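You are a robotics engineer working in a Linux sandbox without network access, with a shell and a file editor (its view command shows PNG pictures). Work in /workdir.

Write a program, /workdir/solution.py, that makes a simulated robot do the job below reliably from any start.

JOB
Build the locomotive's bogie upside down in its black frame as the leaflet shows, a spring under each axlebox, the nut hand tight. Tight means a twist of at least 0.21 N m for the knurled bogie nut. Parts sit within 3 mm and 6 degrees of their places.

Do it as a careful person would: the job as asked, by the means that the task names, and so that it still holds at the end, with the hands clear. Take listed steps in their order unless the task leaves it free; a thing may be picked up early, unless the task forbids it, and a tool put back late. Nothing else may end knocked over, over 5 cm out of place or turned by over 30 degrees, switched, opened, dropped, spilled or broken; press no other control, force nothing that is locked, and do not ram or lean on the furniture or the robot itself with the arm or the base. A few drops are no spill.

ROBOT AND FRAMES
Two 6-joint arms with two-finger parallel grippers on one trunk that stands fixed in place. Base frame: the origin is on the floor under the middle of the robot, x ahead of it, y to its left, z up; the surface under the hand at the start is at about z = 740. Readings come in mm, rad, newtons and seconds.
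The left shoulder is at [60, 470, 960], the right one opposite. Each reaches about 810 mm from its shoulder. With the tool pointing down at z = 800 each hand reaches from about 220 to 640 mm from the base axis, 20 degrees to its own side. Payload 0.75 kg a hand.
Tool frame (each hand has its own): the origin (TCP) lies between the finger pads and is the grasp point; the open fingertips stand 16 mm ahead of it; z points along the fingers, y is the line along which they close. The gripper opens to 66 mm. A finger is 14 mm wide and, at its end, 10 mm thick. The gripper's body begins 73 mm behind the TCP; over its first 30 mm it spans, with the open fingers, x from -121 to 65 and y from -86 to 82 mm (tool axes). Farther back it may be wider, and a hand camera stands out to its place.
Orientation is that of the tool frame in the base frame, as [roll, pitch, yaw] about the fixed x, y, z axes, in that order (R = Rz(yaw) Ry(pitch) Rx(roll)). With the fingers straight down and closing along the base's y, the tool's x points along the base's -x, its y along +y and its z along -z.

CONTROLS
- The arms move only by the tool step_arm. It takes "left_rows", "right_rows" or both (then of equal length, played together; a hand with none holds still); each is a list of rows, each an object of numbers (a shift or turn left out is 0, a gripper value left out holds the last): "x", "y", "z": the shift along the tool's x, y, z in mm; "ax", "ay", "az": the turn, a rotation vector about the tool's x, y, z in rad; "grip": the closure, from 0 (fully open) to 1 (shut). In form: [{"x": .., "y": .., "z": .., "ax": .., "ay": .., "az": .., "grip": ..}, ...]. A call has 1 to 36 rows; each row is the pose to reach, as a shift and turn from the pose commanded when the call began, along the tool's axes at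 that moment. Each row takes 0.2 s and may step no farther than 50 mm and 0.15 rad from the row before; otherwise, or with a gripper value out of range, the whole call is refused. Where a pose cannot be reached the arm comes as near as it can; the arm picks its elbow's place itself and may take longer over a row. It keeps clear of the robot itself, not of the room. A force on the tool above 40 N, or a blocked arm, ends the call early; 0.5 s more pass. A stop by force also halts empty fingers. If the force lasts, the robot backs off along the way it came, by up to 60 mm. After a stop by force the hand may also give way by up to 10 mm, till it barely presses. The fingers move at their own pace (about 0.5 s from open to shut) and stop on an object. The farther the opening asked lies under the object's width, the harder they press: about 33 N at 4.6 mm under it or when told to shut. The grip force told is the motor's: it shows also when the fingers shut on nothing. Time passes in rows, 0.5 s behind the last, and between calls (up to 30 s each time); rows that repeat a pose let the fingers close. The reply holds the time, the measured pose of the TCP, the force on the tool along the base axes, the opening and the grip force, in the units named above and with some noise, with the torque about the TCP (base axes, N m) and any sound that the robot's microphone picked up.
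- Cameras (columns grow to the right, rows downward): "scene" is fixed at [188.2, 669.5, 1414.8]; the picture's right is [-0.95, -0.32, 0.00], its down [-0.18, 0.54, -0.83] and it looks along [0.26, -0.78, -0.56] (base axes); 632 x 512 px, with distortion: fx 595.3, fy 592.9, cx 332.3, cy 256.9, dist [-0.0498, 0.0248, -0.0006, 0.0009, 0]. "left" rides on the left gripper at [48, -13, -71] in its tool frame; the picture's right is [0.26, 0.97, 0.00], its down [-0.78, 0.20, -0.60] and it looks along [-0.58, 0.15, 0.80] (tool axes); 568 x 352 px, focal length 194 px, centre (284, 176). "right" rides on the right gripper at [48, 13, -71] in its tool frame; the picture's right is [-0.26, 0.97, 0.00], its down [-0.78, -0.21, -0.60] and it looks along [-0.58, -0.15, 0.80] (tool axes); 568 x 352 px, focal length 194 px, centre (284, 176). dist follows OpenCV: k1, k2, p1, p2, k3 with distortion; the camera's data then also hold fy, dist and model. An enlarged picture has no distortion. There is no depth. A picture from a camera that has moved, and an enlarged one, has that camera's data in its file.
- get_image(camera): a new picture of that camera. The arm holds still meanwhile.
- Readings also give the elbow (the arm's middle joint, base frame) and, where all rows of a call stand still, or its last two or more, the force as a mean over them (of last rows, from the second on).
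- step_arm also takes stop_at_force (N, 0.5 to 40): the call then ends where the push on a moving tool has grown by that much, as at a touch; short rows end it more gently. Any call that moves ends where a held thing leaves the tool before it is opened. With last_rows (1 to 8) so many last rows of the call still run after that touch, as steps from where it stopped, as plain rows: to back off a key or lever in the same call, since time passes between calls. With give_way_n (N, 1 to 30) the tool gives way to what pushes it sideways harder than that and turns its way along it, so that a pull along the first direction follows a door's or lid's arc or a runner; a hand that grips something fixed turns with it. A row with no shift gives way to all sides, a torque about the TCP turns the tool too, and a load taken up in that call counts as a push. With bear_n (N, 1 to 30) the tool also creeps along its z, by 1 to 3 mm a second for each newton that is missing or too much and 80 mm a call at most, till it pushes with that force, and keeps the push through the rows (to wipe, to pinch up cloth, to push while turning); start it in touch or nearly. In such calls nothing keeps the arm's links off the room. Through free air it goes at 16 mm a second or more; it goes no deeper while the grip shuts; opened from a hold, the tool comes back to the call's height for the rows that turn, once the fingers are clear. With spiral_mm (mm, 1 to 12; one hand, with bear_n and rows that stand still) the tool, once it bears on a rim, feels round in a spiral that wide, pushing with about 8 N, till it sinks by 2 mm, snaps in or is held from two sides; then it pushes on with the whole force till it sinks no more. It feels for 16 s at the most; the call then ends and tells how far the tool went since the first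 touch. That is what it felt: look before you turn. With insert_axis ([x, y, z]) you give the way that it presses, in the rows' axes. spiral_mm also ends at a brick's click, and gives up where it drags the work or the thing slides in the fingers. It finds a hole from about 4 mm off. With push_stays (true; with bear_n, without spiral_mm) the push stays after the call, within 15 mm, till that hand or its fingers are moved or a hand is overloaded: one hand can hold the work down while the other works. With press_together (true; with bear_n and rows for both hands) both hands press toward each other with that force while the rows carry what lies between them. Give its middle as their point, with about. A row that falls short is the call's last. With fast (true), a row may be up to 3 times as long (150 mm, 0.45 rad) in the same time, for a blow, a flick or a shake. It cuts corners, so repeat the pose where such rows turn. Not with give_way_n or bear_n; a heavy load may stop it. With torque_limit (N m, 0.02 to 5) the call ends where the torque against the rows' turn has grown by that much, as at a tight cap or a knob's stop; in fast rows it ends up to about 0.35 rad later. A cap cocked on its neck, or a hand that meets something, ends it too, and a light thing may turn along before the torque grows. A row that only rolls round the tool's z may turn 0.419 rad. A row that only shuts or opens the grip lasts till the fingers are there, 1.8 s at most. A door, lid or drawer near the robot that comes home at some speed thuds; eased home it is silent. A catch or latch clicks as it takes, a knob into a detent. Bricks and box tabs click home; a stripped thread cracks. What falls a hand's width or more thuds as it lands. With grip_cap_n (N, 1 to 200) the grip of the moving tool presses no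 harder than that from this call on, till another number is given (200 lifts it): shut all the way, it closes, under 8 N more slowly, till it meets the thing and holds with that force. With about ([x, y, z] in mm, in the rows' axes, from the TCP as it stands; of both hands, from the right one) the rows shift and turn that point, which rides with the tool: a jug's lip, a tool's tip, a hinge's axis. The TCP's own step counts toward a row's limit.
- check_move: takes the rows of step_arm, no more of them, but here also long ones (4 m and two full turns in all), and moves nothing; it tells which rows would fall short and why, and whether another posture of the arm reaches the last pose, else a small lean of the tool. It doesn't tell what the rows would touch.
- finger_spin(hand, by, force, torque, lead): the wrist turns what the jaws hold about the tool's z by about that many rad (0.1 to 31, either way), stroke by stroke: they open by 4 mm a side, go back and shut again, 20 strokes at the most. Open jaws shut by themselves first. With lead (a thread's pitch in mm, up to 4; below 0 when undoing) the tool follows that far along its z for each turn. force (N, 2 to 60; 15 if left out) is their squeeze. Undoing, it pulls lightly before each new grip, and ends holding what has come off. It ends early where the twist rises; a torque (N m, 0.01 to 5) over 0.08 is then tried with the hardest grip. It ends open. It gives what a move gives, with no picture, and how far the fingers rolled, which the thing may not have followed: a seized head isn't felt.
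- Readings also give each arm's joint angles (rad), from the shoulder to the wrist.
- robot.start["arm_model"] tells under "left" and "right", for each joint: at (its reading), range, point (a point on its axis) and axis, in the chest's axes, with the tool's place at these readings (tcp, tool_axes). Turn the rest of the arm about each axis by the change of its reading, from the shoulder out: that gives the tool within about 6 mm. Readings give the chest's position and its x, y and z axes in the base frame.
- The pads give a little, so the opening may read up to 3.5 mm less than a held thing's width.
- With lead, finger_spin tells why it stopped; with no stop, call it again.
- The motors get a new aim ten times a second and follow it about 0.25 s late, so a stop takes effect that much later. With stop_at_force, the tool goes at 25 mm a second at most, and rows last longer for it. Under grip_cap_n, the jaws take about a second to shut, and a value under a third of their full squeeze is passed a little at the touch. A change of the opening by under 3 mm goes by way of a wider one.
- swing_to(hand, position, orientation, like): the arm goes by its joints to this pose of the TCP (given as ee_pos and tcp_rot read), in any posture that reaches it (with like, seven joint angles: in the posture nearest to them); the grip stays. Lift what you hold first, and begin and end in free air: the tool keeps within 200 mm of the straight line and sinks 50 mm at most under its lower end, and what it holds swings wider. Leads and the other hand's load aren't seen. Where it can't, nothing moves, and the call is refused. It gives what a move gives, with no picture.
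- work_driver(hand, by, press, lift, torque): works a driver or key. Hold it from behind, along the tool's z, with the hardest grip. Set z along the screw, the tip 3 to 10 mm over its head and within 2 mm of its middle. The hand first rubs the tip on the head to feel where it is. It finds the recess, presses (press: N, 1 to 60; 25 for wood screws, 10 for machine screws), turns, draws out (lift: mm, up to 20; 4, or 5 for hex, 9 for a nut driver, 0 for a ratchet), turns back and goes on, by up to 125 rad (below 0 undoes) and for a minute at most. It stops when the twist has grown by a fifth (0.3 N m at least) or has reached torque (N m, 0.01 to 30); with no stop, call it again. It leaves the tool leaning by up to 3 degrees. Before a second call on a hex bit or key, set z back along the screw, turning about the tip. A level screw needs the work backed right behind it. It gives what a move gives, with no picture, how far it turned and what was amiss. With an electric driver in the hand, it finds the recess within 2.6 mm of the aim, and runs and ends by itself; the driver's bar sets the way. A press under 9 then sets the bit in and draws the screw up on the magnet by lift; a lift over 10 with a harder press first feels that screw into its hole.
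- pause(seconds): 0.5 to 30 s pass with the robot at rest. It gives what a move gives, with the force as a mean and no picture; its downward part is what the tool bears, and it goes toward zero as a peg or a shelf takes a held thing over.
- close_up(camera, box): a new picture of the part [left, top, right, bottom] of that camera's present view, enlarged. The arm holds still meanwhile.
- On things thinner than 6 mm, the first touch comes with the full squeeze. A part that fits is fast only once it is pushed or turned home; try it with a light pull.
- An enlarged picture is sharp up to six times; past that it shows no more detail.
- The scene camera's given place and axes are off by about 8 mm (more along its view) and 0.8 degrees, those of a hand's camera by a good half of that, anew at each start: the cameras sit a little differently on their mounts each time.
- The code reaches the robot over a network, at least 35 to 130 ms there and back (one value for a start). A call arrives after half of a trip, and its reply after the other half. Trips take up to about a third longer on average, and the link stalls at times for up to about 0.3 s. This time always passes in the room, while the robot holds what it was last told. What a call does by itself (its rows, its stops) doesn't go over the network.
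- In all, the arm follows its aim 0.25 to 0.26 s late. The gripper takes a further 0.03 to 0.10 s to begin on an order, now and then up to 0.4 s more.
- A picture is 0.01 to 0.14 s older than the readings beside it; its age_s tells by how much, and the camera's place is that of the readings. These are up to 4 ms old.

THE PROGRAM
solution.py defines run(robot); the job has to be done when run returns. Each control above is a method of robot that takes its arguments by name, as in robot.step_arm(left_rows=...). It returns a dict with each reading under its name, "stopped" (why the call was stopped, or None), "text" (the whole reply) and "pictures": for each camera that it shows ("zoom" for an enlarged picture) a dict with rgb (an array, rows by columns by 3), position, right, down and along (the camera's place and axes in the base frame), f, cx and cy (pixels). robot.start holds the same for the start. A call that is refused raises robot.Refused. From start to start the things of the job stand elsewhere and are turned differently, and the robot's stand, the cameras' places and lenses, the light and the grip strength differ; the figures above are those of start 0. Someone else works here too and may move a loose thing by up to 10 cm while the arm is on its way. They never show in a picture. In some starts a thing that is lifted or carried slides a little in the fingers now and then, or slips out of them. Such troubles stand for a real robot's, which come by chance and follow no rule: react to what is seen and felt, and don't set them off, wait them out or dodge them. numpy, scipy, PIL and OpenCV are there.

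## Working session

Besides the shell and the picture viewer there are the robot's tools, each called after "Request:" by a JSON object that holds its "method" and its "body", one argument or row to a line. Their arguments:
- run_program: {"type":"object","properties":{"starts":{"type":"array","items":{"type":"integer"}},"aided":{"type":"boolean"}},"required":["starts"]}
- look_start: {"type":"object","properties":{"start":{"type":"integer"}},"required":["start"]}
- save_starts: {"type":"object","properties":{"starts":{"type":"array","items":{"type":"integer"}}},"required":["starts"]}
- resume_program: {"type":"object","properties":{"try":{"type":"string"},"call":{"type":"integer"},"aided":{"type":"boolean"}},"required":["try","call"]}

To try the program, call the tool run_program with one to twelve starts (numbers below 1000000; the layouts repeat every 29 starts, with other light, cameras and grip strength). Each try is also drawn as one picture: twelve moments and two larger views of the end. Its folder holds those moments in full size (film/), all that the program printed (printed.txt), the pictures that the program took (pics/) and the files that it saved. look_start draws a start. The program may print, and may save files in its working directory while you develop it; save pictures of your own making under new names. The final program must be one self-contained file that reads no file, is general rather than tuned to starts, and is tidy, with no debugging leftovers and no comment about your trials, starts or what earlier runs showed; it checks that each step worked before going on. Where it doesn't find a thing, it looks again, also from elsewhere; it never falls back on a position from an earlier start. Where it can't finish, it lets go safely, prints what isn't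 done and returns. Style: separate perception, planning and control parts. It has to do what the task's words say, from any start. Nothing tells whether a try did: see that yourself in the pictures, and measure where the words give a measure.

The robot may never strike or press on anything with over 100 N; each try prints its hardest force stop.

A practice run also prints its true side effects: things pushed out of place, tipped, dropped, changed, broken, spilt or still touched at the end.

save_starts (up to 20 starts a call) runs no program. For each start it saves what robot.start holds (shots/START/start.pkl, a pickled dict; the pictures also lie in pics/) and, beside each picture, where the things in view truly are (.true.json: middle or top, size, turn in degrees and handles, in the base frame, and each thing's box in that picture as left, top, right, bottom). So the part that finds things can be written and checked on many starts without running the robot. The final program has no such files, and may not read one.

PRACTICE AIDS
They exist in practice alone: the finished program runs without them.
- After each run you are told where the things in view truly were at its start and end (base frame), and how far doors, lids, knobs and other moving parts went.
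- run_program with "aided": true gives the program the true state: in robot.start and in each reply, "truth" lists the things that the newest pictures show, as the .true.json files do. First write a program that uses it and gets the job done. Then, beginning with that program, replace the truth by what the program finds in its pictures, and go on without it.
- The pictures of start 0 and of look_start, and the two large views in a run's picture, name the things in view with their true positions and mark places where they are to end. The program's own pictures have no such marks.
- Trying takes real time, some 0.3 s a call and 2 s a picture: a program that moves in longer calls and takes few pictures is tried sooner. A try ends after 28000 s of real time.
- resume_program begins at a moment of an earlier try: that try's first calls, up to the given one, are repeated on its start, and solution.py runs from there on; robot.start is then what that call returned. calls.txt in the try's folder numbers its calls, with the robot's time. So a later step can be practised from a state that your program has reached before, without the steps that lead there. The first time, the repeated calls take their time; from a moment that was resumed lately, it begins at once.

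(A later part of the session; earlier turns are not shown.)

```bash
cd /workdir; cat src/i_job.py | grep -v '# DEV'
```

```text
# ======================================================================================
# Control: the job
# ======================================================================================

STROKE, MOST_ATTEMPTS = 2.6, 27
RUNNING_TWIST, HARD_TWIST, PROOF_TWIST = 0.18, 0.38, (0.22, 0.26)
SEATED = {SPRING: 0.4, AXLEBOX: 0.42, WHEEL_SET: 0.45, KEEP_PLATE: 0.55, WASHER: 0.6, NUT: 0.6}
MOST_TILT = {SPRING: 6.0, AXLEBOX: 6.0, WHEEL_SET: 1.3, KEEP_PLATE: 3.0, WASHER: 6.0}
FEELING_ROUND = [(0, 0), (0, 0), (1.5, 0), (-1.5, 0), (0, 1.5), (0, -1.5)]
WHEEL_DRIFT = 0.55  # how far the loaded hand gives way along its x while a wheel set goes in


class Job(Bench):
    """Builds the bogie step by step, looking before and after each."""

    def __init__(self, robot):
        super().__init__(robot)
        self.seats, self.planner, self.setbacks = seats_in_order(), None, 0

    def empty_seats(self):
        return [seat for seat in self.seats if not seat.part]

    def build(self):
        """Work on the first empty seat till none is left, or till one has taken too many attempts."""
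        if not self.planner:
            self.get_to_know()
            self.planner = Planner(self.stock, self.left, self.right)
        upset = False
        while self.empty_seats():
            seat = self.empty_seats()[0]
            seat.attempts += 1
            if seat.attempts > MOST_ATTEMPTS:
                raise Trouble(f"the {seat.kind.name} could not be fitted")
            try:
                if upset:
                    self.recover()
                upset = False
                self.work_on(seat)
            except Trouble as trouble:
                upset = True

    def work_on(self, seat):
        """Make one move that brings a part to the seat or nearer to it."""
        move = self.choose(seat)
        if not move:
            seat.attempts += MOST_ATTEMPTS // 3
            self.stock.parts = [part for part in self.stock.parts if part.seat or part.kind is not seat.kind]
            return
        if move.part.kind in (FRAME, PARTS_BOARD):
            return self.drag(move)
        if move.part.seat:
            move.part.seat.part = move.part.seat = None
        astray = self.stock.in_frame(move.part)
        if move.seat and seat.kind in LARGE and not self.preview(move):
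            return
        try:
            if not self.pick_up(move):
                return
            if move.seat:
                self.insert(move)
            else:
                self.put_down(move)
        except Stopped:
            self.planner.mishaps.append(move.goal @ move.grasp if self.move else move.pick)
            raise
        if astray and move.part.kind is WHEEL_SET:
            for under in self.stock.of(AXLEBOX):
                if under.seat and norm((under.middle - move.start[:3, 3])[:2]) < 75:
                    self.inspect(self.right, under, under.seat)

    def choose(self, seat):
        """The next move for the seat, or None; what is needed for it and not known is searched for."""
        stock = self.stock
        if FRAME in stock.missing() or not any(part.kind is seat.kind for part in stock.loose()):
            self.search(lambda: {FRAME, seat.kind} & set(stock.missing()), None)
        return None if FRAME in stock.missing() else self.planner.next_move(seat)

    # ---- taking ----

    def lose(self, part):
        """Forget the part's place, and search for it from there."""
        self.stock.parts.remove(part)
        self.search(lambda: part.kind in self.stock.missing(), part.middle)

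    def sight(self, arm, part):
        """Look at the part from where the hand is; tells whether it is there."""
        view = arm.look(part.surroundings)
        fit = self.stock.refit(part, view)
        change = difference(aligned(part.kind, fit.pose, part.pose), part.pose)
        unmoved = norm(change[:3]) < 4 and norm(change[3:]) < rad(10) and not part.misses
        seen = fit.score > SURE[part.kind] - 0.07 or unmoved and fit.score > SEATED[part.kind]
        if seen:
            part.pose = fit.pose
        return seen

    def take_hold(self, move):
        """Go down on the part and close the fingers; tells whether they hold it, and backs off if not."""
        arm = move.arm
        arm.open_to(move.opening)
        arm.follow([arm.chain.within_reach(tool) for tool in
                    line(arm.tool, backed(move.pick, APPROACH)) + line(backed(move.pick, APPROACH), backed(move.pick, 9))])
        above = arm.ease(move.pick[:3, 3], aside=0.9, stride=5.0)
        if above < 5:
            arm.open_to(0)
        if above < 5 and move.is_held():
            return True
        self.planner.mishaps.append(move.pick)
        arm.open_to(move.opening)
        arm.go_straight(backed(arm.tool, APPROACH))
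        return False

    def drag(self, move):
        """Draw the frame or the board a little aside, and see where it has come to lie."""
        arm, kind, shift = move.arm, move.part.kind, (move.goal - move.start)[:3, 3]
        arm.open_to(move.opening + 12)
        if kind is PARTS_BOARD:
            self.sight_board(arm)
            move.start = move.part.pose = self.stock.ground.board
        self.travel(arm, arm.chain.within_reach(hover_over(kind, move.pick)))
        if kind is FRAME and not self.sight_frame(arm):
            return self.find_frame(arm)
        move.start = move.part.pose
        if not self.take_hold(move):
            return
        made = arm.pull(shift)
        self.planner.dragged[kind] = self.planner.dragged[kind] + made
        self.stock.relocate(kind, shifted(move.start, made))
        arm.open_to(move.opening)
        arm.go_straight(raised(backed(arm.tool, APPROACH), 24), 50)
        if kind is FRAME:
            self.find_frame(arm)
        else:
            self.sight_board(arm)

    def pick_up(self, move):
        """Take the part as planned; tells whether that could be done."""
        arm, part, kind = move.arm, move.part, move.part.kind
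        arm.open_to(min(OPENING, move.opening + 12))
        self.travel(arm, arm.chain.within_reach(hover_over(kind, move.pick)))
        if not self.sight(arm, part):
            if not (self.face([arm], part.middle, 170, without=part) and self.sight(arm, part)):
                self.lose(part)
                return False
            self.travel(arm, arm.chain.within_reach(hover_over(kind, move.pick)))
        if not self.planner.adapt(move):
            return False
        if not self.take_hold(move):
            part.misses += 1
            if self.stock.ground.beyond_board(part.middle) < 30:
                self.sight_board(arm)
            if part.misses == 3:
                self.lose(part)
            return False
        off = inverse(move.start) @ arm.tool
        move.grasp = shifted(move.grasp, (off[:3, 3] - move.grasp[:3, 3]) @ move.grasp[:3, [0, 2]] @ move.grasp[:3, [0, 2]].T)
        self.move, self.setbacks = move, 0
        try:
            arm.bear(kind.weight)
            if kind in LARGE:
                arm.heave(10)
            else:
                arm.go_straight(raised(arm.tool, 12), 40)
        except Trouble:
            self.planner.mishaps.append(move.pick)
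            self.leave_here(move)
            return False
        return True

    def check_hold(self, move):
        """Look at the part in the hand and note how it is held."""
        arm, part = move.arm, move.part
        self.feel_hold(move)
        view = arm.look(part.box)
        fit = fit_held(part.kind, view, move.grasp)
        if fit.score > 0.4:
            part.pose, move.grasp = fit.pose, inverse(fit.pose) @ view.tool
        return view

    def let_go(self, move):
        arm = move.arm
        arm.bear(0.0)
        move.part.pose, self.move = arm.tool @ inverse(move.grasp), None
        arm.open_to(move.release)

    def leave_here(self, move):
        """Lower the part where the hand is, till something bears it, and let go."""
        arm, part = move.arm, move.part
        self.feel_hold(move)
        room, points = self.stock.room(part), apply(part.pose, part.kind.shape.vertices)
        height = (points[:, 2] - np.maximum(at(room.tops, points), room.ground.level(points))).min()
        with contextlib.suppress(Stopped):
            if height > 12:
                arm.go_straight(raised(arm.tool, 10 - height), 40)
            arm.ease(arm.tool[:3, 3] - 14 * EZ, aside=5.0)
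        move.release, part.misses = move.opening, part.misses + 1
        self.let_go(move)
        arm.go_straight(backed(arm.tool, APPROACH), 50)

    def put_down(self, move):
        arm, part = move.arm, move.part
        self.travel(arm, raised(move.goal @ move.grasp, 25))
        if not move.askew:
            self.check_hold(move)
        goal = move.goal @ move.grasp
        goal = raised(goal, max(0.0, 0.8 - self.stock.room().height(goal[None], move.release)[0]))
        arm.go_straight(raised(goal, 9))
        arm.ease(goal[:3, 3], aside=3.0, above=0.7, stride=4.5)
        self.let_go(move)
        part.pose, part.misses = levelled(part.kind, part.pose), 0
        part.pose = raised(part.pose, -self.stock.ground.float_of(*part.body))
        arm.go_straight(raised(backed(arm.tool, 10), 14), 50)

    # ---- fitting ----

    def find_frame(self, arm):
        """Look for the frame from higher up, and then from other sides."""
        stock, eyes = self.stock, []
        self.travel(arm, arm.chain.within_reach(raised(arm.tool, TABLE + 240 - arm.tool[2, 3])))
        for _ in range(4):
            view = arm.look()
            fit = stock.refit_frame([view])
            if fit.score < SURE[FRAME]:
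                fit = stock.hunt_frame(view)
            if fit.score > SURE[FRAME] and fit.count > 300:
                return stock.move_frame(fit.pose)
            eyes.append(view.eye)
            self.face([arm], stock.frame.middle, 330, shunned=eyes)
        raise Trouble("the frame was not found")

    def preview(self, move):
        """Measure the frame from where a large part, which may hide it, is to be held.

        Tells whether the move still suits the frame.
        """
        arm, before = move.arm, self.stock.frame.pose
        arm.open_to(move.width)
        self.travel(arm, arm.chain.within_reach(raised(move.goal @ move.grasp, move.seat.clear + 9)))
        if not self.sight_frame(arm):
            self.find_frame(arm)
            return False
        move.goal = self.stock.frame.pose @ inverse(before) @ move.goal
        return norm(difference(self.stock.frame.pose, before) * TRAVEL_OF_RIM) < 15

    def follow_frame(self, move, *zoomed):
        """Look for the frame under the held part; tells whether it was seen without leaving the place.

        What shows past the keep plate, and at times past a wheel, only serves to confirm the preview.
        """
        arm, kind, frame = move.arm, move.part.kind, self.stock.frame
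        if kind is not KEEP_PLATE and self.sight_frame(arm, *zoomed):
            return True
        if kind in SMALL:
            self.find_frame(arm)
            return False
        fit = self.stock.fit_bogie(frame.pose, [arm.look()], (7, 5, 3, 2))
        if fit.count > 60 and (fit.score < 0.38 or norm(difference(fit.pose, frame.pose)[:2]) > 6):
            self.planner.mishaps.append(move.goal @ move.grasp)
            raise Trouble("the frame does not show where it was")
        return True

    def reach_frame(self, move):
        """Bring the part high over its seat; if the frame or the hold has changed much, plan the placing anew."""
        arm, stock, before, grasp = move.arm, self.stock, self.stock.frame.pose, move.grasp
        in_frame = inverse(before) @ move.goal
        self.travel(arm, arm.chain.within_reach(raised(move.goal @ move.grasp, move.seat.clear + 34 - move.seat.drop)))
        self.check_hold(move)
        self.follow_frame(move)
        slip = difference(inverse(move.grasp), inverse(grasp))
        if norm(difference(stock.frame.pose, before) * TRAVEL_OF_RIM) > 15 or norm(slip[:3]) > 2.5 or norm(slip[3:]) > rad(4):
            anew = self.planner.into_frame(move.part, move.start, move.seat, held=move)
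            if not anew:
                raise Trouble(f"the {move.part.kind.name} needs another grasp")
            in_frame, move.release = inverse(stock.frame.pose) @ anew.goal, anew.release
        return raised(in_frame, -move.seat.drop)

    def line_up(self, move, in_frame):
        """Hold the part over its seat, by the pictures; returns the tool's pose with the part seated."""
        arm, seat = move.arm, move.seat
        for _ in range(5):
            hover = arm.chain.within_reach(raised(self.stock.frame.pose @ in_frame @ move.grasp, seat.clear + 9))
            way = difference(hover, arm.tool)
            if norm(way[:2]) > 12 or norm(way[3:]) > rad(15):
                self.travel(arm, hover)
            else:
                arm.go_straight(hover)
            if self.follow_frame(move, self.check_hold(move)):
                goal = self.stock.frame.pose @ in_frame @ move.grasp
                off = difference(arm.tool, raised(goal, seat.clear + 9))
                if norm(off[:2]) < 4.5 and -4 < off[2] < 10 and norm(off[3:]) < rad(1.8):
                    return goal
        raise Trouble(f"the {move.part.kind.name} could not be lined up")

    def lower(self, arm, goal, seat):
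        """Take the part down till it is to be let go, or till something bars the way."""
        point = goal[:3, 3]
        if arm.tool[2, 3] - point[2] > seat.entry + 16:
            arm.go_straight(raised(goal, seat.entry + 11), 40)
        arm.ease(point + (seat.entry + 3) * EZ, aside=0.5, above=1.5)
        height = max(seat.entry - 5.5, seat.drop)
        if arm.ease(point + height * EZ, aside=2.0, above=1.2, stride=4.5) > 2.5:
            return
        while height > seat.drop + 8:
            height -= 7
            arm.go_straight(raised(goal, height), GENTLE, trust=0.2)
            if arm.tool[2, 3] - point[2] > height + 4.5:
                return
        arm.ease(point + (seat.drop + 0.3) * EZ, aside=2.5, stride=4.5)

    def insert(self, move):
        arm, part, seat = move.arm, move.part, move.seat
        in_frame = self.reach_frame(move)
        for x, y in FEELING_ROUND:
            goal = shifted(self.line_up(move, in_frame), self.stock.frame.pose[:3, :3] @ (x, y, 0))
            goal = shifted(goal, -WHEEL_DRIFT * (part.kind is WHEEL_SET) * goal[:3, 0])
            self.lower(arm, goal, seat)
            if arm.tool[2, 3] - goal[2, 3] < seat.guided:
                break
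            arm.go_straight(raised(arm.tool, goal[2, 3] + seat.clear + 9 - arm.tool[2, 3]), 40)
        else:
            raise Trouble(f"the {part.kind.name} does not go in")
        if part.kind is NUT:
            self.screw_on(move)
        self.let_go(move)
        arm.go_straight(raised(arm.tool, seat.clear + 12), 50)
        if part.kind is not NUT:
            self.inspect(arm, part, seat)

    def press_home(self, wheel_set):
        """Press on the axle, in case an axlebox under it has stuck in its slot."""
        arm, tool = self.right, self.planner.pressing(wheel_set)
        if tool is not None:
            arm.open_to(0)
            self.travel(arm, raised(tool, 35))
            arm.go_straight(raised(tool, 14), 40)
            above = arm.ease(tool[:3, 3] - 2 * EZ, aside=1.5)
            arm.go_straight(raised(tool, 35), 40)
            arm.open_to(45)

    def unhook(self, wheel_set):
        """Free a hub that hangs on an axlebox: take most of the slant out of the axle, and push it toward that hub."""
        move, uphill = self.planner.gripping(wheel_set), wheel_set.pose[:3, 2] * np.sign(wheel_set.pose[2, 2])
        if move:
            arm, hub = move.arm, pose(wheel_set.middle + 40 * uphill)
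            arm.open_to(move.opening)
            self.travel(arm, arm.chain.within_reach(hover_over(WHEEL_SET, move.pick)))
            if self.take_hold(move):
                arm.bear(WHEEL_SET.weight)
                arm.go_straight(hub @ pose(rotation=turn(0.65 * uphill[2] * np.cross(EZ, uphill))) @ inverse(hub) @ arm.tool, GENTLE, trust=0)
                arm.shove(uphill * (1, 1, 0), 4.0)
                arm.bear(0.0)
                arm.open_to(move.opening)
                arm.go_straight(hover_over(WHEEL_SET, arm.tool), 50)
            arm.open_to(45)

    def inspect(self, arm, part, seat):
        """Look, from several sides if need be, whether the part sits in its seat; if not, it stays loose.

        A wheel set that shows askew is helped home between the looks.
        """
        stock, eyes, fits = self.stock, [], []
        seat.part = part.seat = None
        arm.open_to(45)
        for _ in range(4 if part.kind is WHEEL_SET else 3):
            if part.kind is WHEEL_SET and fits and fits[-1].score > SEATED[WHEEL_SET]:
                part.pose = fits[-1].pose
                (self.unhook if abs(part.pose[2, 2]) > math.sin(rad(5)) else self.press_home)(part)
                eyes, fits = [], []
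            part.pose = stock.frame.pose @ seat.pose
            self.face([arm], part.middle, 150 if part.kind in SMALL else 200, without=part, shunned=eyes)
            if not self.sight_frame(arm):
                self.find_frame(arm)
                continue
            part.pose = stock.frame.pose @ seat.pose
            view = arm.look(part.box)
            fit = stock.fit_seated(part, view)
            off = difference(fit.pose, part.pose)
            in_place = norm(off[:2]) < 3 and abs(off[2]) < 3.5 and abs(off[5]) < rad(6 if part.kind in SMALL else 3.5)
            if fit.score > SEATED[part.kind] and in_place and norm(off[3:5]) < rad(MOST_TILT[part.kind]):
                seat.part, part.seat = part, seat
                return
            eyes.append(view.eye)
            fits.append(fit)
        best = max(fits, key=lambda fit: fit.score, default=None)
        if best and best.score > SEATED[part.kind]:
            part.pose = best.pose
        else:
            self.lose(part)

    # ---- the nut ----

    def twist(self, arm, angle, step, limit):
        """Turn the wrist on; tells whether the twist rose to the limit."""
        try:
            arm.roll(angle, step, torque_limit=limit)
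        except Stopped as stop:
            return "torque" in str(stop)
        return False

    def grip_anew(self, move):
        """Open, turn the wrist back, and close on the nut where it now shows; tells whether that is far down."""
        arm, nut = move.arm, move.part
        for _ in range(4):
            try:
                arm.open_to(max(move.release, move.width + 7))
                arm.roll(-STROKE - arm.read[5])
                fit = self.stock.fit_seated(nut, arm.look(nut.box))
                if fit.score > SEATED[NUT]:
                    nut.pose = pose(fit.pose[:3, 3], nut.pose[:3, :3])
                arm.ease(nut.middle + norm(move.grasp[:3, 3]) * EZ, aside=0.6, above=1.2)
                arm.open_to(0)
            except Stopped:
                continue
            if move.is_held():
                return nut.middle[2] - self.stock.frame.middle[2] < move.seat.position[2] + 3
        self.stock.parts.remove(nut)
        raise Trouble("the nut is not on its stud")

    def screw_on(self, move):
        """Run the nut down with strokes of the wrist, pull it tight, and prove that with a new grip.

        From here on the nut is not a thing to be carried: it would take the whole bogie along.
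        """
        arm, nut, seat = move.arm, move.part, move.seat
        proof = float(np.clip(0.0135 * arm.reply[arm.side + "_grip_force"], *PROOF_TWIST))
        self.feel_hold(move)
        self.move, move.grasp = None, pose(move.grasp[2, 3] * EZ, move.grasp[:3, :3])
        self.grip_anew(move)
        for stroke in range(20):
            met = self.twist(arm, STROKE - arm.read[5], 0.25, RUNNING_TWIST)
            if self.grip_anew(move) and met or stroke > 11:
                self.twist(arm, 1.05, 0.03, HARD_TWIST)
                if self.grip_anew(move) and self.twist(arm, 0.6, 0.03, proof):
                    seat.part, nut.seat = nut, seat
                    return
                self.grip_anew(move)
        seat.attempts = MOST_ATTEMPTS
        raise Trouble("the nut does not get tight")

    # ---- when things go wrong ----

    def free_hands(self):
        """Put down what is held, and draw back from the table; returns the part that has left the fingers, if any."""
        move = self.move
        if move and move.is_held():
            self.setbacks += 1
            if self.setbacks > 2:
                return self.leave_here(move)
            move.arm.go_straight(raised(move.arm.tool, 25), 40)
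            self.move = self.planner.setting_aside(move)
            return self.put_down(self.move)
        for arm in (self.left, self.right):
            arm.bear(0.0)
            if arm.tool[2, 3] < TABLE + 150:
                arm.open_to(arm.gap + 8)
                arm.go_straight(raised(backed(arm.tool, 10), 20), 50)
        self.move = None
        return move and move.part

    def recover(self):
        lost = self.free_hands()
        if lost:
            self.lose(lost)

    def withdraw(self):
        """Leave the work with empty hands, and take them well away from it."""
        for _ in range(6):
            try:
                self.free_hands()
                for arm in (self.right, self.left):
                    self.park(arm)
                return
            except Trouble as trouble:
                print("While withdrawing:", trouble)


def run(robot):
    job = Job(robot)
    try:
        job.build()
        print("The bogie is built and its nut is tight.")
    except (Trouble, robot.Refused) as trouble:
        print(f"Not done: {trouble}. Still to be fitted:", ", ".join(seat.kind.name for seat in job.empty_seats()))
    finally:
        job.withdraw()
```

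```bash
cd /workdir; n=$(grep -n "rows 715" runs/068_start101/log.txt | cut -d: -f1); sed -n "$((n-45)),$((n+30))p" runs/068_start101/log.txt | cut -c1-220; grep -n "PLAN" runs/068_start101/log.txt | cut -c1-170
```

```text
  frame 0.74 1022 [ 0.6  -0.49  0.5  -0.18 -0.27 -0.02] z 741.28
    view 141 f 416
  SEATED wheel set 0.71 539 [-0.48 -0.73 -0.64  0.03  0.   -0.31] 
PLAN wheel set left table  [704.83 224.45 778.67] [384.    32.   788.67] cost 4.68 lean [36.86 22.5 ] 13.0 27.0 33.0 [0. 0. 6.] t 1179.8 cpu 232.6
      rows 690 left 2  [ 319.11  465.64 1022.74] 39.0
      rows 691 right 22  [ 316.64 -469.89 1011.71] 45.5
      rows 692 left 27  [697.94 236.51 861.69] 39.0
    view 142 f 312
  sight 0.6 False [704.47 228.   778.27] [-0.36  3.55 -0.39] 
  adapt [-0.36  3.55 -0.39  0.15 -0.52 -0.03] [0.06] 16.18
      rows 694 left 2  [697.42 236.67 860.31] 27.2
      rows 695 left 8  [697.26 234.47 792.74] 27.2
      rows 696 left 2  [703.43 231.03 792.17] 27.2
    ease [ 4.2  -4.44 -5.  ] [-1.96 -1.01 -9.12] [-0.7, 0.8, 4.2] 1
      rows 697 left 2  [703.03 229.15 791.38] 27.2
    ease [-1.96 -1.01 -5.  ] [-1.57  0.88 -8.33] [-1.6, 0.6, 5.0] 2
  grip 8.33 27.2 13.0 [ 1.57 -0.88  8.33 -0.15 -2.66  0.32]
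      rows 698 left 2  [702.93 229.15 791.08] 27.2
      rows 699 left 4  [692.39 235.07 799.8 ] 27.2
PLAN wheel set left table  [704.47 228.   778.27] [384.    32.   788.67] cost 4.50 lean [37.21 22.5 ] 13.0 27.0 33.0 [ 0. -0.  6.] t 1310.4 cpu 233.3
      rows 700 left 2  [691.9  235.17 799.88] 39.1
      rows 701 left 34  [693.13 236.04 852.59] 39.1
    view 143 f 270
  sight 0.64 False [703.8  226.96 778.2 ] [-0.67 -1.03 -0.08] 
  adapt [-0.67 -1.03 -0.08 -0.18  0.64 -0.49] [0.12] 16.13
      rows 703 left 2  [693.43 234.91 851.31] 27.4
      rows 704 left 8  [696.69 232.07 791.76] 27.4
      rows 705 left 2  [700.91 229.08 786.3 ] 27.4
    ease [ 4.17 -3.04 -5.  ] [-0.05 -0.05 -3.29] [-16.9, 5.8, 4.7] 0
      rows 706 left 2  [701.41 229.01 783.41] 27.4
    ease [-0.05 -0.05 -3.29] [-0.55  0.03 -0.4 ] [-18.8, 4.7, 5.2] 0
      rows 707 left 2  [702.9  228.76 785.62] 12.4
  grip 0.4 12.4 13.0 [ 2.04 -0.27  2.62 -0.68 -2.14  0.63]
      rows 708 left 2  [702.9  228.34 785.72] 12.4
      rows 709 left 2  [703.98 228.04 786.85] 12.4
      rows 710 left 2  [701.26 228.26 788.52] 12.4
    heave [1.64 0.08 7.2 ] [3.0, -1.7, -13.2]
      rows 711 left 2  [703.46 229.09 793.4 ] 12.4
    heave [-0.56 -0.75  2.32] [3.6, -1.5, -13.6]
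      rows 712 left 2  [703.66 228.04 797.39] 12.4
    heave [-0.76  0.29 -1.67] [4.6, -1.1, -14.1]
      rows 713 left 36  [717.73 221.98 898.39] 12.4
      rows 714 left 8  [718.37 221.62 912.02] 12.4
  hoist [718.37 221.62 912.02] [-0.3   1.1   0.38 -0.24  1.11  2.56] 2.06 [20.6, -6.4, -16.7]
  !! 715 step_arm stopped in row 2 (left hand): the force on the tool passed its limit at 40  {}
      rows 715 left 22 STOP [715.02 221.88 909.32] 12.4
      rows 716 left 3  [715.22 222.08 908.52] 12.4
  hoist [715.22 222.08 908.52] [-0.3   1.1   0.38 -0.24  1.13  2.56] 2.04 [-12.7, 3.7, -3.0]
      rows 717 left 28  [517.23 237.82 908.71] 12.4
  hoist [517.23 237.82 908.71] [-0.3   1.1   0.4  -0.52  2.12  2.84] 0.58 [5.4, -1.7, -6.2]
      rows 718 left 13  [ 514.03  239.03 1010.08] 12.4
  hoist [ 514.03  239.03 1010.08] [-0.3   0.86  0.47 -0.51  2.1   2.86] 0.05 [23.8, -7.2, -1.8]
      rows 719 left 21  [509.26 232.11 942.56] 12.4
  hoist [509.26 232.11 942.56] [-0.3   0.85  0.74 -0.51  1.91  2.84] 0.07 [4.0, -1.0, -0.7]
      rows 720 left 13  [ 501.24  234.3  1039.9 ] 12.4
  hoist [ 501.24  234.3  1039.9 ] [-0.3   0.65  0.76 -0.52  1.91  2.84] -0.63 [8.6, -3.5, -7.3]
      rows 721 left 11  [492.19 232.2  970.14] 12.4
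  hoist [492.19 232.2  970.14] [-0.3   0.64  1.02 -0.52  1.73  2.84] -0.7 [2.7, -0.3, 0.9]
      rows 722 left 29  [382.96  28.34 822.25] 12.4
    view 144 f 194
  held 0.62 442 [-0.32  0.17  0.89  0.08 -1.29 -0.18] 
      rows 724 left 4  [384.73  31.28 806.6 ] 12.4
      rows 725 left 2  [385.01  32.96 801.13] 12.4
    ease [-1.37  0.89 -4.5 ] [-1.66 -0.79 -4.12] [1.9, -0.5, 0.8] 0
      rows 726 left 2  [384.5   33.65 797.7 ] 12.4
    ease [-1.66 -0.79 -4.12] [-1.15 -1.48 -0.69] [-1.8, 3.7, 2.5] 0
      rows 727 left 2  [384.5   32.65 797.51] 12.4
      rows 728 left 2  [384.5   32.55 797.5 ] 33.3
      rows 729 left 5  [379.85  34.19 814.58] 33.3
PLAN wheel set right seat  [385.14  32.57 788.67] [ 362.92 -214.44  790.63] cost 1.59 lean [16.73  7.38] 13.0 27.0 33.0 [0. 0. 6.] t 1295.8 cpu 239.2
      rows 730 right 2  [ 314.05 -470.18 1012.02] 13.3
      rows 731 left 35  [ 314.27  461.18 1015.16] 33.3
      rows 732 right 21  [ 361.24 -215.28  853.63] 13.3
    view 145 f 194
  frame 0.75 1094 [-0.08  0.18  0.06  0.15  0.22 -0.19] z 741.33
      rows 734 right 2  [ 360.88 -214.78  853.08] 39.3
121:PLAN spring left table  [395.51 112.3  757.01] [416. -16. 757.] cost 0.77 lean [7.54 7.5 ] 11.7 25.7 20.7 [ 0.  0. 13.] t 164.3 cpu 33.1
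146:PLAN spring right seat  [417.23 -15.78 757.  ] [ 477.04 -169.34  760.64] cost 1.08 lean [0.   0.04] 11.7 25.7 20.7 [ 0.  0. 13.] t 152.5 cpu 34.1
210:PLAN spring left table  [351.91 137.7  745.85] [416.   -16.   755.85] cost 1.97 lean [7.5 7.5] 11.7 25.7 20.7 [-4.5  0.  13. ] t 201.5 cpu 38.9
252:PLAN spring right table  [415.67 -15.29 755.85] [ 496.   -352.    747.85] cost 3.75 lean [30. 50.] 11.7 19.7 20.7 [-0.  0. 14.] t 256.5 cpu 40.6
278:PLAN spring right seat  [ 495.97 -351.73  747.  ] [ 485.51 -228.21  762.69] cost 1.01 lean [0.   0.16] 11.7 25.7 20.7 [ 0.  0. 13.] t 327.8 cpu 41.4
336:PLAN spring left table  [568.43 231.59 747.  ] [416. -16. 757.] cost 1.92 lean [7.52 7.5 ] 11.7 25.7 20.7 [-4.5 -0.  13. ] t 299.8 cpu 43.8
374:PLAN spring right seat  [415.63 -17.1  757.  ] [ 359.21 -184.84  761.88] cost 1.04 lean [0.   0.07] 11.7 25.7 20.7 [ 0.  0. 13.] t 377.8 cpu 44.8
443:PLAN wheel set right table  [551.54  63.85 791.42] [ 592. -400.  779.] cost 6.39 lean [48.79 22.5 ] 13.0 27.0 33.0 [ 0. -0.  6.] t 469.1 cpu 81.8
492:PLAN wheel set left table  [550.93 168.89 791.11] [704.   224.   778.67] cost 5.79 lean [26.4  36.86] 13.0 27.0 33.0 [0. 0. 6.] t 418.6 cpu 120.6
549:PLAN axlebox right table  [339.86 -24.46 751.  ] [ 432. -384.  751.] cost 0.61 lean [0.04 0.  ] 18.6 32.6 27.6 [-2.5  0.   8. ] t 597.2 cpu 138.7
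589:PLAN nut right table  [331.82  65.64 749.01] [ 576. -288.  749.] cost 0.73 lean [15.05 15.  ] 27.8 41.8 36.8 [ 0.78 -0.   12.9 ] t 690.3 cpu 155.6
632:PLAN axlebox left table  [342.02 236.11 751.01] [432.  16. 761.] cost 1.00 lean [7.52 7.5 ] 18.6 32.6 27.6 [-0.  0. 11.] t 661.3 cpu 171.3
677:PLAN parts board left table  [493.21  44.73 740.  ] [464.21  44.73 740.  ] cost 0.83 lean [0. 0.] 7.0 21.0 21.0 [-71.65  74.1   27.2 ] t 791.5 cpu 190.1
724:PLAN spring left table askew [636.43  84.83 745.85] [352.    32.   756.79] cost 6.03 lean [37.5 27.5] 13.25 27.25 22.25 [-2.5 -0.  13. ] t 857.7 cpu 200.8
731:PLAN spring left table askew [637.4   84.34 745.85] [352.    32.   756.79] cost 6.18 lean [37.5 27.5] 13.25 27.25 22.25 [ 2.5  0.  13. ] t 880.9 cpu 210.4
754:PLAN spring right table  [352.98  33.17 755.85] [ 496.   -400.    747.85] cost 3.77 lean [30. 50.] 11.7 19.7 20.7 [-0.  0. 14.] t 759.1 cpu 212.1
790:PLAN spring right seat  [ 496.24 -399.19  747.  ] [ 366.89 -244.66  761.9 ] cost 1.01 lean [0.   0.21] 11.7 25.7 20.7 [ 0.  0. 13.] t 959.5 cpu 213.4
839:PLAN axlebox right seat  [ 432.57 -383.23  751.  ] [ 478.48 -169.21  780.  ] cost 0.38 lean [0.  0.2] 18.6 32.6 27.6 [0. 0. 8.] t 1000.5 cpu 215.1
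885:PLAN axlebox right seat  [395.52   8.88 761.  ] [ 485.89 -228.39  780.65] cost 1.00 lean [7.5  7.61] 18.6 26.6 27.6 [ 0.  0. 11.] t 1038.2 cpu 217.5
958:PLAN axlebox right seat  [ 575.   -190.34  750.99] [ 358.91 -185.52  779.84] cost 0.75 lean [7.47 7.62] 18.6 32.6 27.6 [ 0.  0. 11.] t 1090.5 cpu 220.1
1021:PLAN axlebox left table  [350.46 202.26 761.02] [384.   0. 761.] cost 0.63 lean [0.15 0.  ] 18.6 32.6 27.6 [0. 0. 8.] t 927.5 cpu 223.3
1051:PLAN axlebox right seat  [385.4    0.58 761.  ] [ 366.81 -244.47  779.84] cost 0.40 lean [0.   0.32] 18.6 32.6 27.6 [0. 0. 8.] t 1142.9 cpu 225.4
1120:PLAN wheel set right seat  [ 593.26 -401.12  779.  ] [ 482.01 -199.02  791.19] cost 0.30 lean [7.5  7.58] 13.0 27.0 33.0 [0. 0. 6.] t 1229.5 cpu 228.4
1187:PLAN wheel set left table  [704.83 224.45 778.67] [384.    32.   788.67] cost 4.68 lean [36.86 22.5 ] 13.0 27.0 33.0 [0. 0. 6.] t 1179.8 cpu 232.6
1203:PLAN wheel set left table  [704.47 228.   778.27] [384.    32.   788.67] cost 4.50 lean [37.21 22.5 ] 13.0 27.0 33.0 [ 0. -0.  6.] t 1310.4 cpu 233.3
1253:PLAN wheel set right seat  [385.14  32.57 788.67] [ 362.92 -214.44  790.63] cost 1.59 lean [16.73  7.38] 13.0 27.0 33.0 [0. 0. 6.] t 1295.8 cpu 239.2
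1328:PLAN keep plate right seat  [495.32 -52.28 764.07] [ 421.72 -206.39  797.15] cost 0.66 lean [15.15 14.88] 44.0 58.0 53.0 [0. 0. 8.] t 1467.5 cpu 246.0
1404:PLAN washer right seat  [357.29 -52.1  759.99] [ 423.08 -206.2   807.78] cost 0.84 lean [0.01 0.35] 22.6 36.6 31.6 [ 0.   0.  13.6] t 1536.0 cpu 250.7
1462:PLAN nut right seat  [ 576.8  -287.89  749.  ] [ 422.79 -205.62  820.25] cost 0.21 lean [0.   0.71] 27.8 41.8 36.8 [ 0.  0. 11.] t 1577.6 cpu 254.1
```

```bash
cd /workdir; cat src/g_arm.py | grep -v '# DEV'
```

```text
# ======================================================================================
# Control: one arm, its gripper and its camera
# ======================================================================================

ROW_TIME, MOST_ROWS = 0.2, 36
CLEAR_PIXEL = (284, 80)
BRISK, CARRYING, STEADY, GENTLE = 170.0, 130.0, 70.0, 25.0
PLAY = vec(2.2, 13.0, 5.5, 2.5, 3.0, 3.3) / 1000
DROOP = vec(0, 0.08, 0.02, 0, 0, 0) / 1000
LOAD_DROOP, LOAD_PLAY = vec(0, 7, 1, 9, 16, 0) / 1e6, vec(0, 3.3, 0.5, 1.7, 3, 0) / 1e6
DRAG, FORCE_LIMIT = vec(0, -13.0, 24.0, 0, 0, 0), 38.0
LEAST_TURN = vec(1.0, 1.5, 3.0, 5.0, 1.5, 6.0) / 1000


class Trouble(Exception):
    """A step did not go as planned."""


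class Stopped(Trouble):
    """A move was cut short."""


def camera_pose(picture):
    axes = np.array([picture["right"], picture["down"], picture["along"]]).T
    return pose(picture["position"], Rotation.from_matrix(axes).as_matrix())


class Arm:
    """Moves one tool through true poses, making up for the joints' offsets and friction."""

    def __init__(self, robot, side):
        self.robot, self.side = robot, side
        start = robot.start
        self.chain = Chain(vec(*start["chest position"]) + start["arm_model"][side]["point"][1])
        self.offsets, self.trim = np.zeros(6), np.zeros(6)
        self.take(start)
        self.aim = self.chain.tool(self.read)
        self.nominal_mount = inverse(self.aim) @ camera_pose(start["pictures"][side])
        self.mount = self.nominal_mount
        self.sag, self.heading, self.load = vec(0, 0.033, 0.008, 0, 0, 0), np.zeros(6), 0.0
        self.picture_size = vec(*start["pictures"][side]["rgb"].shape[1::-1])
        self.lens = {key: start["pictures"][side][key] for key in ("f", "cx", "cy")}

    def take(self, reply):
        axes = Rotation.from_euler("xyz", reply[self.side + "_tcp_rot"]).as_matrix()
        self.read = self.chain.joints(pose(reply[self.side + "_ee_pos"], axes))
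        self.gap = reply[self.side + "_finger_gap"]
        self.reply = reply

    @property
    def tool(self):
        return self.chain.tool(self.read + self.trim + self.offsets)

    @property
    def overloaded(self):
        return overload(self.read, self.load) > 0.15

    @property
    def flipped(self):
        """Whether the wrist is bent the other way than the chain reckons with."""
        return self.reply[self.side + "_joint angles"][5] < 0

    def stalls_on(self, tools):
        """Tells whether the shoulder would have to lift more than it can on the way through the poses."""
        path = self.chain.joints(np.array([self.tool] + list(tools)))
        return np.maximum(-np.diff(path[:, 1]), 0) @ (overload(path[1:], self.load) > 0.15) > 0.01

    # ---- moving ----

    def play_rows(self, aims, grip=None, **options):
        """Send the aims, in as many calls as it takes."""
        for first in range(0, len(aims), MOST_ROWS):
            batch, back, rows = aims[first:first + MOST_ROWS], inverse(self.aim), []
            for aim in batch:
                step = back @ aim
                rows.append(dict(zip(("x", "y", "z", "ax", "ay", "az"), map(float, np.r_[step[:3, 3], turn_of(step)]))))
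                if grip is not None:
                    rows[-1]["grip"] = float(grip)
            try:
                self.take(self.robot.step_arm(**{self.side + "_rows": rows}, **options))
            except self.robot.Refused as refusal:
                raise Stopped(f"a move was refused: {refusal}") from None
            self.aim = batch[-1]
            short = [key for key in self.reply if "out of reach" in key]
            if self.reply["stopped"] or short:
                self.aim = self.chain.tool(self.read)
                raise Stopped(self.reply["stopped"] or short[0])

    def lead(self, q):
        """How far each joint's aim has to lie beyond its angle, against weight and friction."""
        lift = self.chain.rates(q)[2]
        return self.sag + (DROOP + self.load * LOAD_DROOP) * lift + self.heading * (PLAY + self.load * LOAD_PLAY * np.abs(lift))

    def drive(self, way, trust):
        """Take the joints through the angles, each with its lead.

        A joint that has next to no way to go keeps its aim. Trust is the weight that the lag
        seen at the end gets in the estimate of the sag.
        """
        aim, last, moved, aims = self.chain.joints(self.aim), self.read.copy(), np.zeros(6, bool), [self.aim]
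        for index, q in enumerate(way):
            ahead = way[min(index + 2, len(way) - 1)] - last
            going = np.abs(ahead) > LEAST_TURN
            self.heading[going], last[going] = np.sign(ahead)[going], q[going]
            moved |= going
            aim = np.where(moved, q + self.lead(q), aim)
            aims += line(aims[-1], self.chain.tool(aim), 48, 0.145)
        self.play_rows(aims[1:])
        self.sag += trust * moved * (aim - self.read - self.lead(self.read))

    def bear(self, load):
        """Take up or hand over a weight (N) without moving."""
        aim, change = self.chain.joints(self.aim), (load - self.load) * LOAD_DROOP * self.chain.rates(self.read)[2]
        self.load = load
        if np.abs(change).max() > 0.002:
            self.play_rows([self.chain.tool(aim + share * change) for share in (0.5, 1)])

    def follow(self, tools, speed=STEADY, trust=0.8):
        """Go through the poses, easing in and out, and slowing at corners and where the joints' drag
        would be read as a blow."""
        path = np.vstack([self.read, self.chain.joints(np.array(tools)) - self.trim - self.offsets])
        here = [self.chain.tool(q) for q in path]
        steps = np.array([difference(b, a) for a, b in zip(here, here[1:])])
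        lengths, angles = np.linalg.norm(steps[:, :3], axis=1), np.linalg.norm(steps[:, 3:], axis=1)
        bends = np.r_[0, np.linalg.norm(np.diff(steps[:, :3] / np.maximum(lengths, 3)[:, None], axis=0), axis=1)]
        drag = np.abs(np.diff(path, axis=0) @ DRAG) * leverage(path[1:]) * (1 + 0.1 * self.load)
        spare = np.maximum(FORCE_LIMIT - false_force(path[1:], self.load), 5)
        times = np.max([lengths / speed, angles / min(0.6, speed / 200), drag / spare], 0)
        clock = np.cumsum(np.r_[0, times + bends * speed / 600 + 1e-6])
        count = math.ceil(clock[-1] / ROW_TIME)
        moments = np.arange(1, count + 1) / count * clock[-1]
        moments = np.r_[moments[0] / 8, moments[:-1], moments[-1] - moments[0] / 4, moments[-1]]
        self.drive(np.array([np.interp(moments, clock, column) for column in path.T]).T, trust)

    def go_straight(self, goal, speed=STEADY, trust=0.8):
        self.follow([self.chain.within_reach(tool) for tool in line(self.tool, goal)], speed, trust)

    def turn_joints(self, turns, speed):
        """Turn each joint by so much from where it stands."""
        start = self.read + self.trim + self.offsets
        self.follow([self.chain.tool(q) for q in np.linspace(start, start + turns, 13)[1:]], speed, trust=0)

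    def creep(self, shift, trust=0.45):
        """Shift the tool by a few millimetres with three joints only, so that the others stay stuck."""
        rates = self.chain.rates(self.read)
        choices = [([0, 2, 4], 1), ([0, 2, 3], 1)] if self.overloaded else [([0, 1, 4], 1), ([0, 1, 3], 1), ([0, 1, 2], 0.3)]
        used = max(choices, key=lambda choice: abs(np.linalg.det(rates[:, choice[0]])) * choice[1])[0]
        rates, step = rates[:, used], np.zeros(6)
        step[used] = np.linalg.solve(rates.T @ rates + 100 * np.eye(3), rates.T @ shift)
        count = max(2, math.ceil(norm(shift) / GENTLE / ROW_TIME))
        self.drive([self.read + step * k / count for k in range(1, count + 1)], trust)

    def ease(self, point, aside=0.7, above=0.9, stride=4.0, rounds=10):
        """Creep to the point, to within so much aside and above, or till something bars the way down.

        Tells how far above the point the tool has ended.
        """
        stalls = 0
        for _ in range(rounds):
            start, sag = self.tool[:3, 3], self.sag.copy()
            way = point - start
            if norm(way[:2]) < aside and -2 * above < -way[2] < above or stalls == 2:
                break
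            way[2] = np.clip(way[2], -stride, stride) if not -2 * above < -way[2] < above else 0
            self.creep(way)
            barred = way[2] < -0.8 and start[2] - self.tool[2, 3] < -0.25 * way[2]
            stalls = stalls + 1 if barred else 0
            if barred and way[2] < -2:
                self.sag = sag
        return self.tool[2, 3] - point[2]

    def heave(self, height):
        """Creep straight up, pulling the harder the longer the tool stays down."""
        goal, aim = self.tool[:3, 3] + height * EZ, self.chain.joints(self.aim)
        self.heading[1:3] = -0.6 if self.overloaded else -1, -1
        aim[1:3] = (self.read + self.lead(self.read))[1:3]
        self.play_rows([self.chain.tool(aim)] * 2)
        for _ in range(10):
            way = goal - self.tool[:3, 3]
            if way[2] < 2:
                return
            self.creep(np.clip(way, -5, 5), trust=0.9)
        raise Trouble("the part does not come up")

    def pull(self, shift):
        """Draw what the fingers hold along the table, the harder the farther it stays behind; returns the way made."""
        start, asked = self.tool, shift.copy()
        with contextlib.suppress(Stopped):
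            for _ in range(5):
                self.go_straight(shifted(start, asked), GENTLE / 2, trust=0)
                short = shift - (self.tool - start)[:3, 3] * (1, 1, 0)
                if norm(short) < 4:
                    break
                asked += short * min(0.9, 14 / norm(short))
        self.relax()
        return (self.tool - start)[:3, 3] * (1, 1, 0)

    def shove(self, direction, distance):
        """Push ever harder along the direction, till the tool has gone so far."""
        start = self.tool[:3, 3]
        for _ in range(10):
            if (self.tool[:3, 3] - start) @ direction < distance:
                self.play_rows([shifted(self.aim, 2 * direction)])
        self.relax()

    def relax(self):
        """Stop pressing on anything."""
        self.heading[:] = 0
        self.play_rows(line(self.aim, self.chain.tool(self.read + self.lead(self.read)), 10))

    def roll(self, angle, step=0.4, **options):
        """Turn the last joint alone."""
        count = 1 + int(abs(angle) / step)
        self.play_rows([self.aim @ pose(rotation=rot_z(angle * k / count)) for k in range(1, count + 1)], **options)

    def unflip(self):
        """Rise, and swing the wrist back into its usual posture."""
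        with contextlib.suppress(Stopped):
            self.play_rows(line(self.aim, raised(self.aim, max(TABLE + 220 - self.aim[2, 3], 0)), 20))
        tool = self.chain.within_reach(pose(self.tool[:3, 3], pointing(self.chain.bearing(self.tool[:3, 3]))))
        try:
            self.take(self.robot.swing_to(hand=self.side, position=tool[:3, 3].tolist(), like=self.robot.start[self.side + "_joint angles"],
                                          orientation=Rotation.from_matrix(tool[:3, :3]).as_euler("xyz").tolist()))
        except self.robot.Refused as refusal:
            raise Stopped(f"a swing was refused: {refusal}") from None
        self.aim = self.chain.tool(self.read) if self.reply["stopped"] else tool

    def open_to(self, gap):
        self.play_rows([self.aim] * 2, grip=np.clip(1 - gap / OPENING, 0, 1))

    # ---- looking ----

    def camera_at(self, tool):
        return tool @ self.mount

    def facing(self, target, axes, distance, pixel=CLEAR_PIXEL):
        """The tool pose with these axes whose camera has the target at that pixel and distance."""
        ray = unit(vec(pixel[0] - self.lens["cx"], pixel[1] - self.lens["cy"], self.lens["f"]))
        return pose(target - axes @ apply(self.mount, distance * ray), axes)

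    def look(self, around=None, magnification=6.0):
        """A picture; if points are given, enlarged to hold them, by magnification at the most."""
        if around is None:
            picture = self.robot.get_image(camera=self.side)["pictures"][self.side]
        else:
            local = apply(inverse(self.camera_at(self.tool)), np.atleast_2d(around))
            pixels = vec(self.lens["cx"], self.lens["cy"]) + self.lens["f"] * local[:, :2] / np.maximum(local[:, 2:], 20)
            pixels = np.clip(pixels, 0, self.picture_size)
            half = self.picture_size / 2 * np.clip((np.ptp(pixels, axis=0) / self.picture_size).max(), 1 / magnification, 1)
            middle = np.clip((pixels.min(0) + pixels.max(0)) / 2, half, self.picture_size - half)
            box = [float(v) for v in np.r_[middle - half, middle + half]]
            picture = self.robot.close_up(camera=self.side, box=box)["pictures"]["zoom"]
        shown = self.chain.joints(camera_pose(picture) @ inverse(self.nominal_mount))
        self.trim = shown - self.read
        view = View(picture, None)
        view.joints, view.gap, view.side = shown, self.gap, self.side
        self.orient(view)
        return view

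    def orient(self, view):
        """Give the view its camera's pose and the fingers that screen it, by the present calibration."""
        view.tool = self.chain.tool(view.joints + self.offsets)
        view.camera = self.camera_at(view.tool)
        view.screens = [(fingers(round(view.gap)), view.tool, 0.8)]
```

```bash
cd /workdir; for d in runs/0[4-6]*_start*; do f=$d/log.txt; [ -f $f ] || continue; grep -H -B1 -A0 "has left the fingers" $f | grep -v "^--" | paste - - | sed -E 's#runs/##; s#/log.txt##g; s# +# #g' | cut -c1-200; done | head -60; ls runs | wc -l
```

```text
043_start1- stroke 0 0.33 -1.57 [0.1, -0.31, -0.05]	runs/043_start1:TROUBLE the nut has left the fingers
043_start7- rows 413 left 27 STOP [425.04 208.16 859.95] 0.0	runs/043_start7:TROUBLE the axlebox has left the fingers
048_start5- rows 549 right 23 STOP [ 473.06 -496.75 985.55] 0.0	runs/048_start5:TROUBLE the keep plate has left the fingers
050_start3- rows 338 right 36 STOP [ 570.54 -195.51 854.64] 0.1	runs/050_start3:TROUBLE the axlebox has left the fingers
050_start3- rows 356 right 18 STOP [ 543.66 -219.98 869.23] 0.0	runs/050_start3:TROUBLE the axlebox has left the fingers
051_start12- rows 452 right 16 STOP [ 488.17 -369.96 860.89] 0.0	runs/051_start12:TROUBLE the axlebox has left the fingers
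051_start2- rows 484 right 29 STOP [ 555.4 -216.33 896.96] 0.0	runs/051_start2:TROUBLE the keep plate has left the fingers
051_start8- rows 401 right 24 STOP [439.74 -67. 863.56] 0.2	runs/051_start8:TROUBLE the axlebox has left the fingers
051_start8- rows 572 left 27 STOP [553.16 164.79 825.82] 0.2	runs/051_start8:TROUBLE the wheel set has left the fingers
051_start8- rows 821 right 15 STOP [ 509.58 -374.8 872.38] 0.2	runs/051_start8:TROUBLE the nut has left the fingers
052_start0- rows 277 right 2 [ 548.21 -292.2 860.05] 0.3	runs/052_start0:TROUBLE the spring has left the fingers
052_start0- rows 642 right 2 [ 518.71 -371.43 854.02] 0.0	runs/052_start0:TROUBLE the axlebox has left the fingers
052_start0- rows 737 right 2 [ 603.33 -292.55 862.05] 0.1	runs/052_start0:TROUBLE the axlebox has left the fingers
052_start0- rows 820 right 2 [ 453.94 -347.31 877.53] 0.0	runs/052_start0:TROUBLE the wheel set has left the fingers
052_start10- rows 274 right 2 [ 600.49 -381.54 859.03] 0.0	runs/052_start10:TROUBLE the spring has left the fingers
052_start13- rows 143 right 2 [ 602.64 -382.7 856.5 ] 0.0	runs/052_start13:TROUBLE the spring has left the fingers
052_start13- rows 351 right 2 [ 554.67 -412.43 856.59] 0.0	runs/052_start13:TROUBLE the spring has left the fingers
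052_start14- rows 111 right 2 [ 502.34 -181.92 858.96] 0.2	runs/052_start14:TROUBLE the spring has left the fingers
052_start6- rows 124 right 2 [ 408.01 -245.58 856.77] 0.1	runs/052_start6:TROUBLE the spring has left the fingers
052_start6- rows 304 right 2 [ 417.62 -298.24 853.52] 0.0	runs/052_start6:TROUBLE the spring has left the fingers
052_start7- rows 166 right 2 [ 527.41 -359.53 853.43] 0.1	runs/052_start7:TROUBLE the spring has left the fingers
052_start7- rows 285 right 2 [ 456.94 -356.3 851.83] 0.0	runs/052_start7:TROUBLE the spring has left the fingers
053_start15- rows 356 right 24 STOP [381.39 -7.71 853.25] 0.1	runs/053_start15:TROUBLE the axlebox has left the fingers
055_start46- rows 504 right 29 STOP [ 418.13 -102.69 857.73] 0.0	runs/055_start46:TROUBLE the axlebox has left the fingers
055_start46- rows 680 right 14 STOP [511.15 27.12 876.04] 0.0	runs/055_start46:TROUBLE the wheel set has left the fingers
062_start60- rows 352 left 19 STOP [416.63 130.54 852.44] 0.0	runs/062_start60:TROUBLE the axlebox has left the fingers
062_start60- LEAVE keep plate	runs/062_start60:TROUBLE the keep plate has left the fingers
062_start60- rows 856 right 15 STOP [ 501. -176.86 864.95] 0.0	runs/062_start60:TROUBLE the nut has left the fingers
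062_start63- rows 497 right 33 STOP [403.51 -25.58 895.25] 0.1	runs/062_start63:TROUBLE the wheel set has left the fingers
062_start66- rows 492 right 25 STOP [561.65 71.91 876.75] 0.0	runs/062_start66:TROUBLE the wheel set has left the fingers
062_start66- rows 559 right 16 STOP [414.82 47.29 860.33] 0.2	runs/062_start66:TROUBLE the wheel set has left the fingers
063_start71- rows 392 left 26 STOP [417.27 -38.21 847.45] 0.0	runs/063_start71:TROUBLE the axlebox has left the fingers
063_start71- rows 451 right 17 STOP [ 531.27 -254.42 859.01] 0.1	runs/063_start71:TROUBLE the axlebox has left the fingers
063_start75- rows 725 right 31 STOP [385.23 -23.98 816.08] 0.2	runs/063_start75:TROUBLE the axlebox has left the fingers
063_start77- rows 509 right 23 STOP [ 487.12 -330.44 885.09] 0.1	runs/063_start77:TROUBLE the wheel set has left the fingers
063_start77- rows 747 right 21 STOP [345.66 14.32 862.03] 0.0	runs/063_start77:TROUBLE the nut has left the fingers
064_start82- rows 526 right 27 STOP [432.83 2.19 880.01] 0.0	runs/064_start82:TROUBLE the wheel set has left the fingers
064_start83- rows 338 right 30 STOP [ 449.4 -220.37 856.05] 0.2	runs/064_start83:TROUBLE the axlebox has left the fingers
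064_start84- rows 261 left 26 STOP [321.97 6.31 855.17] 0.0	runs/064_start84:TROUBLE the axlebox has left the fingers
064_start85- rows 665 right 25 STOP [ 554.93 -222.94 867.98] 0.0	runs/064_start85:TROUBLE the keep plate has left the fingers
067_start96- rows 620 right 36 STOP [ 575.1 -410.95 853.73] 0.0	runs/067_start96:TROUBLE the keep plate has left the fingers
068_start100- rows 520 left 32 STOP [500.57 16.86 882.41] 0.1	runs/068_start100:TROUBLE the wheel set has left the fingers
068_start91- rows 448 left 23 STOP [557.74 194.74 861.88] 0.3	runs/068_start91:TROUBLE the axlebox has left the fingers
179
```

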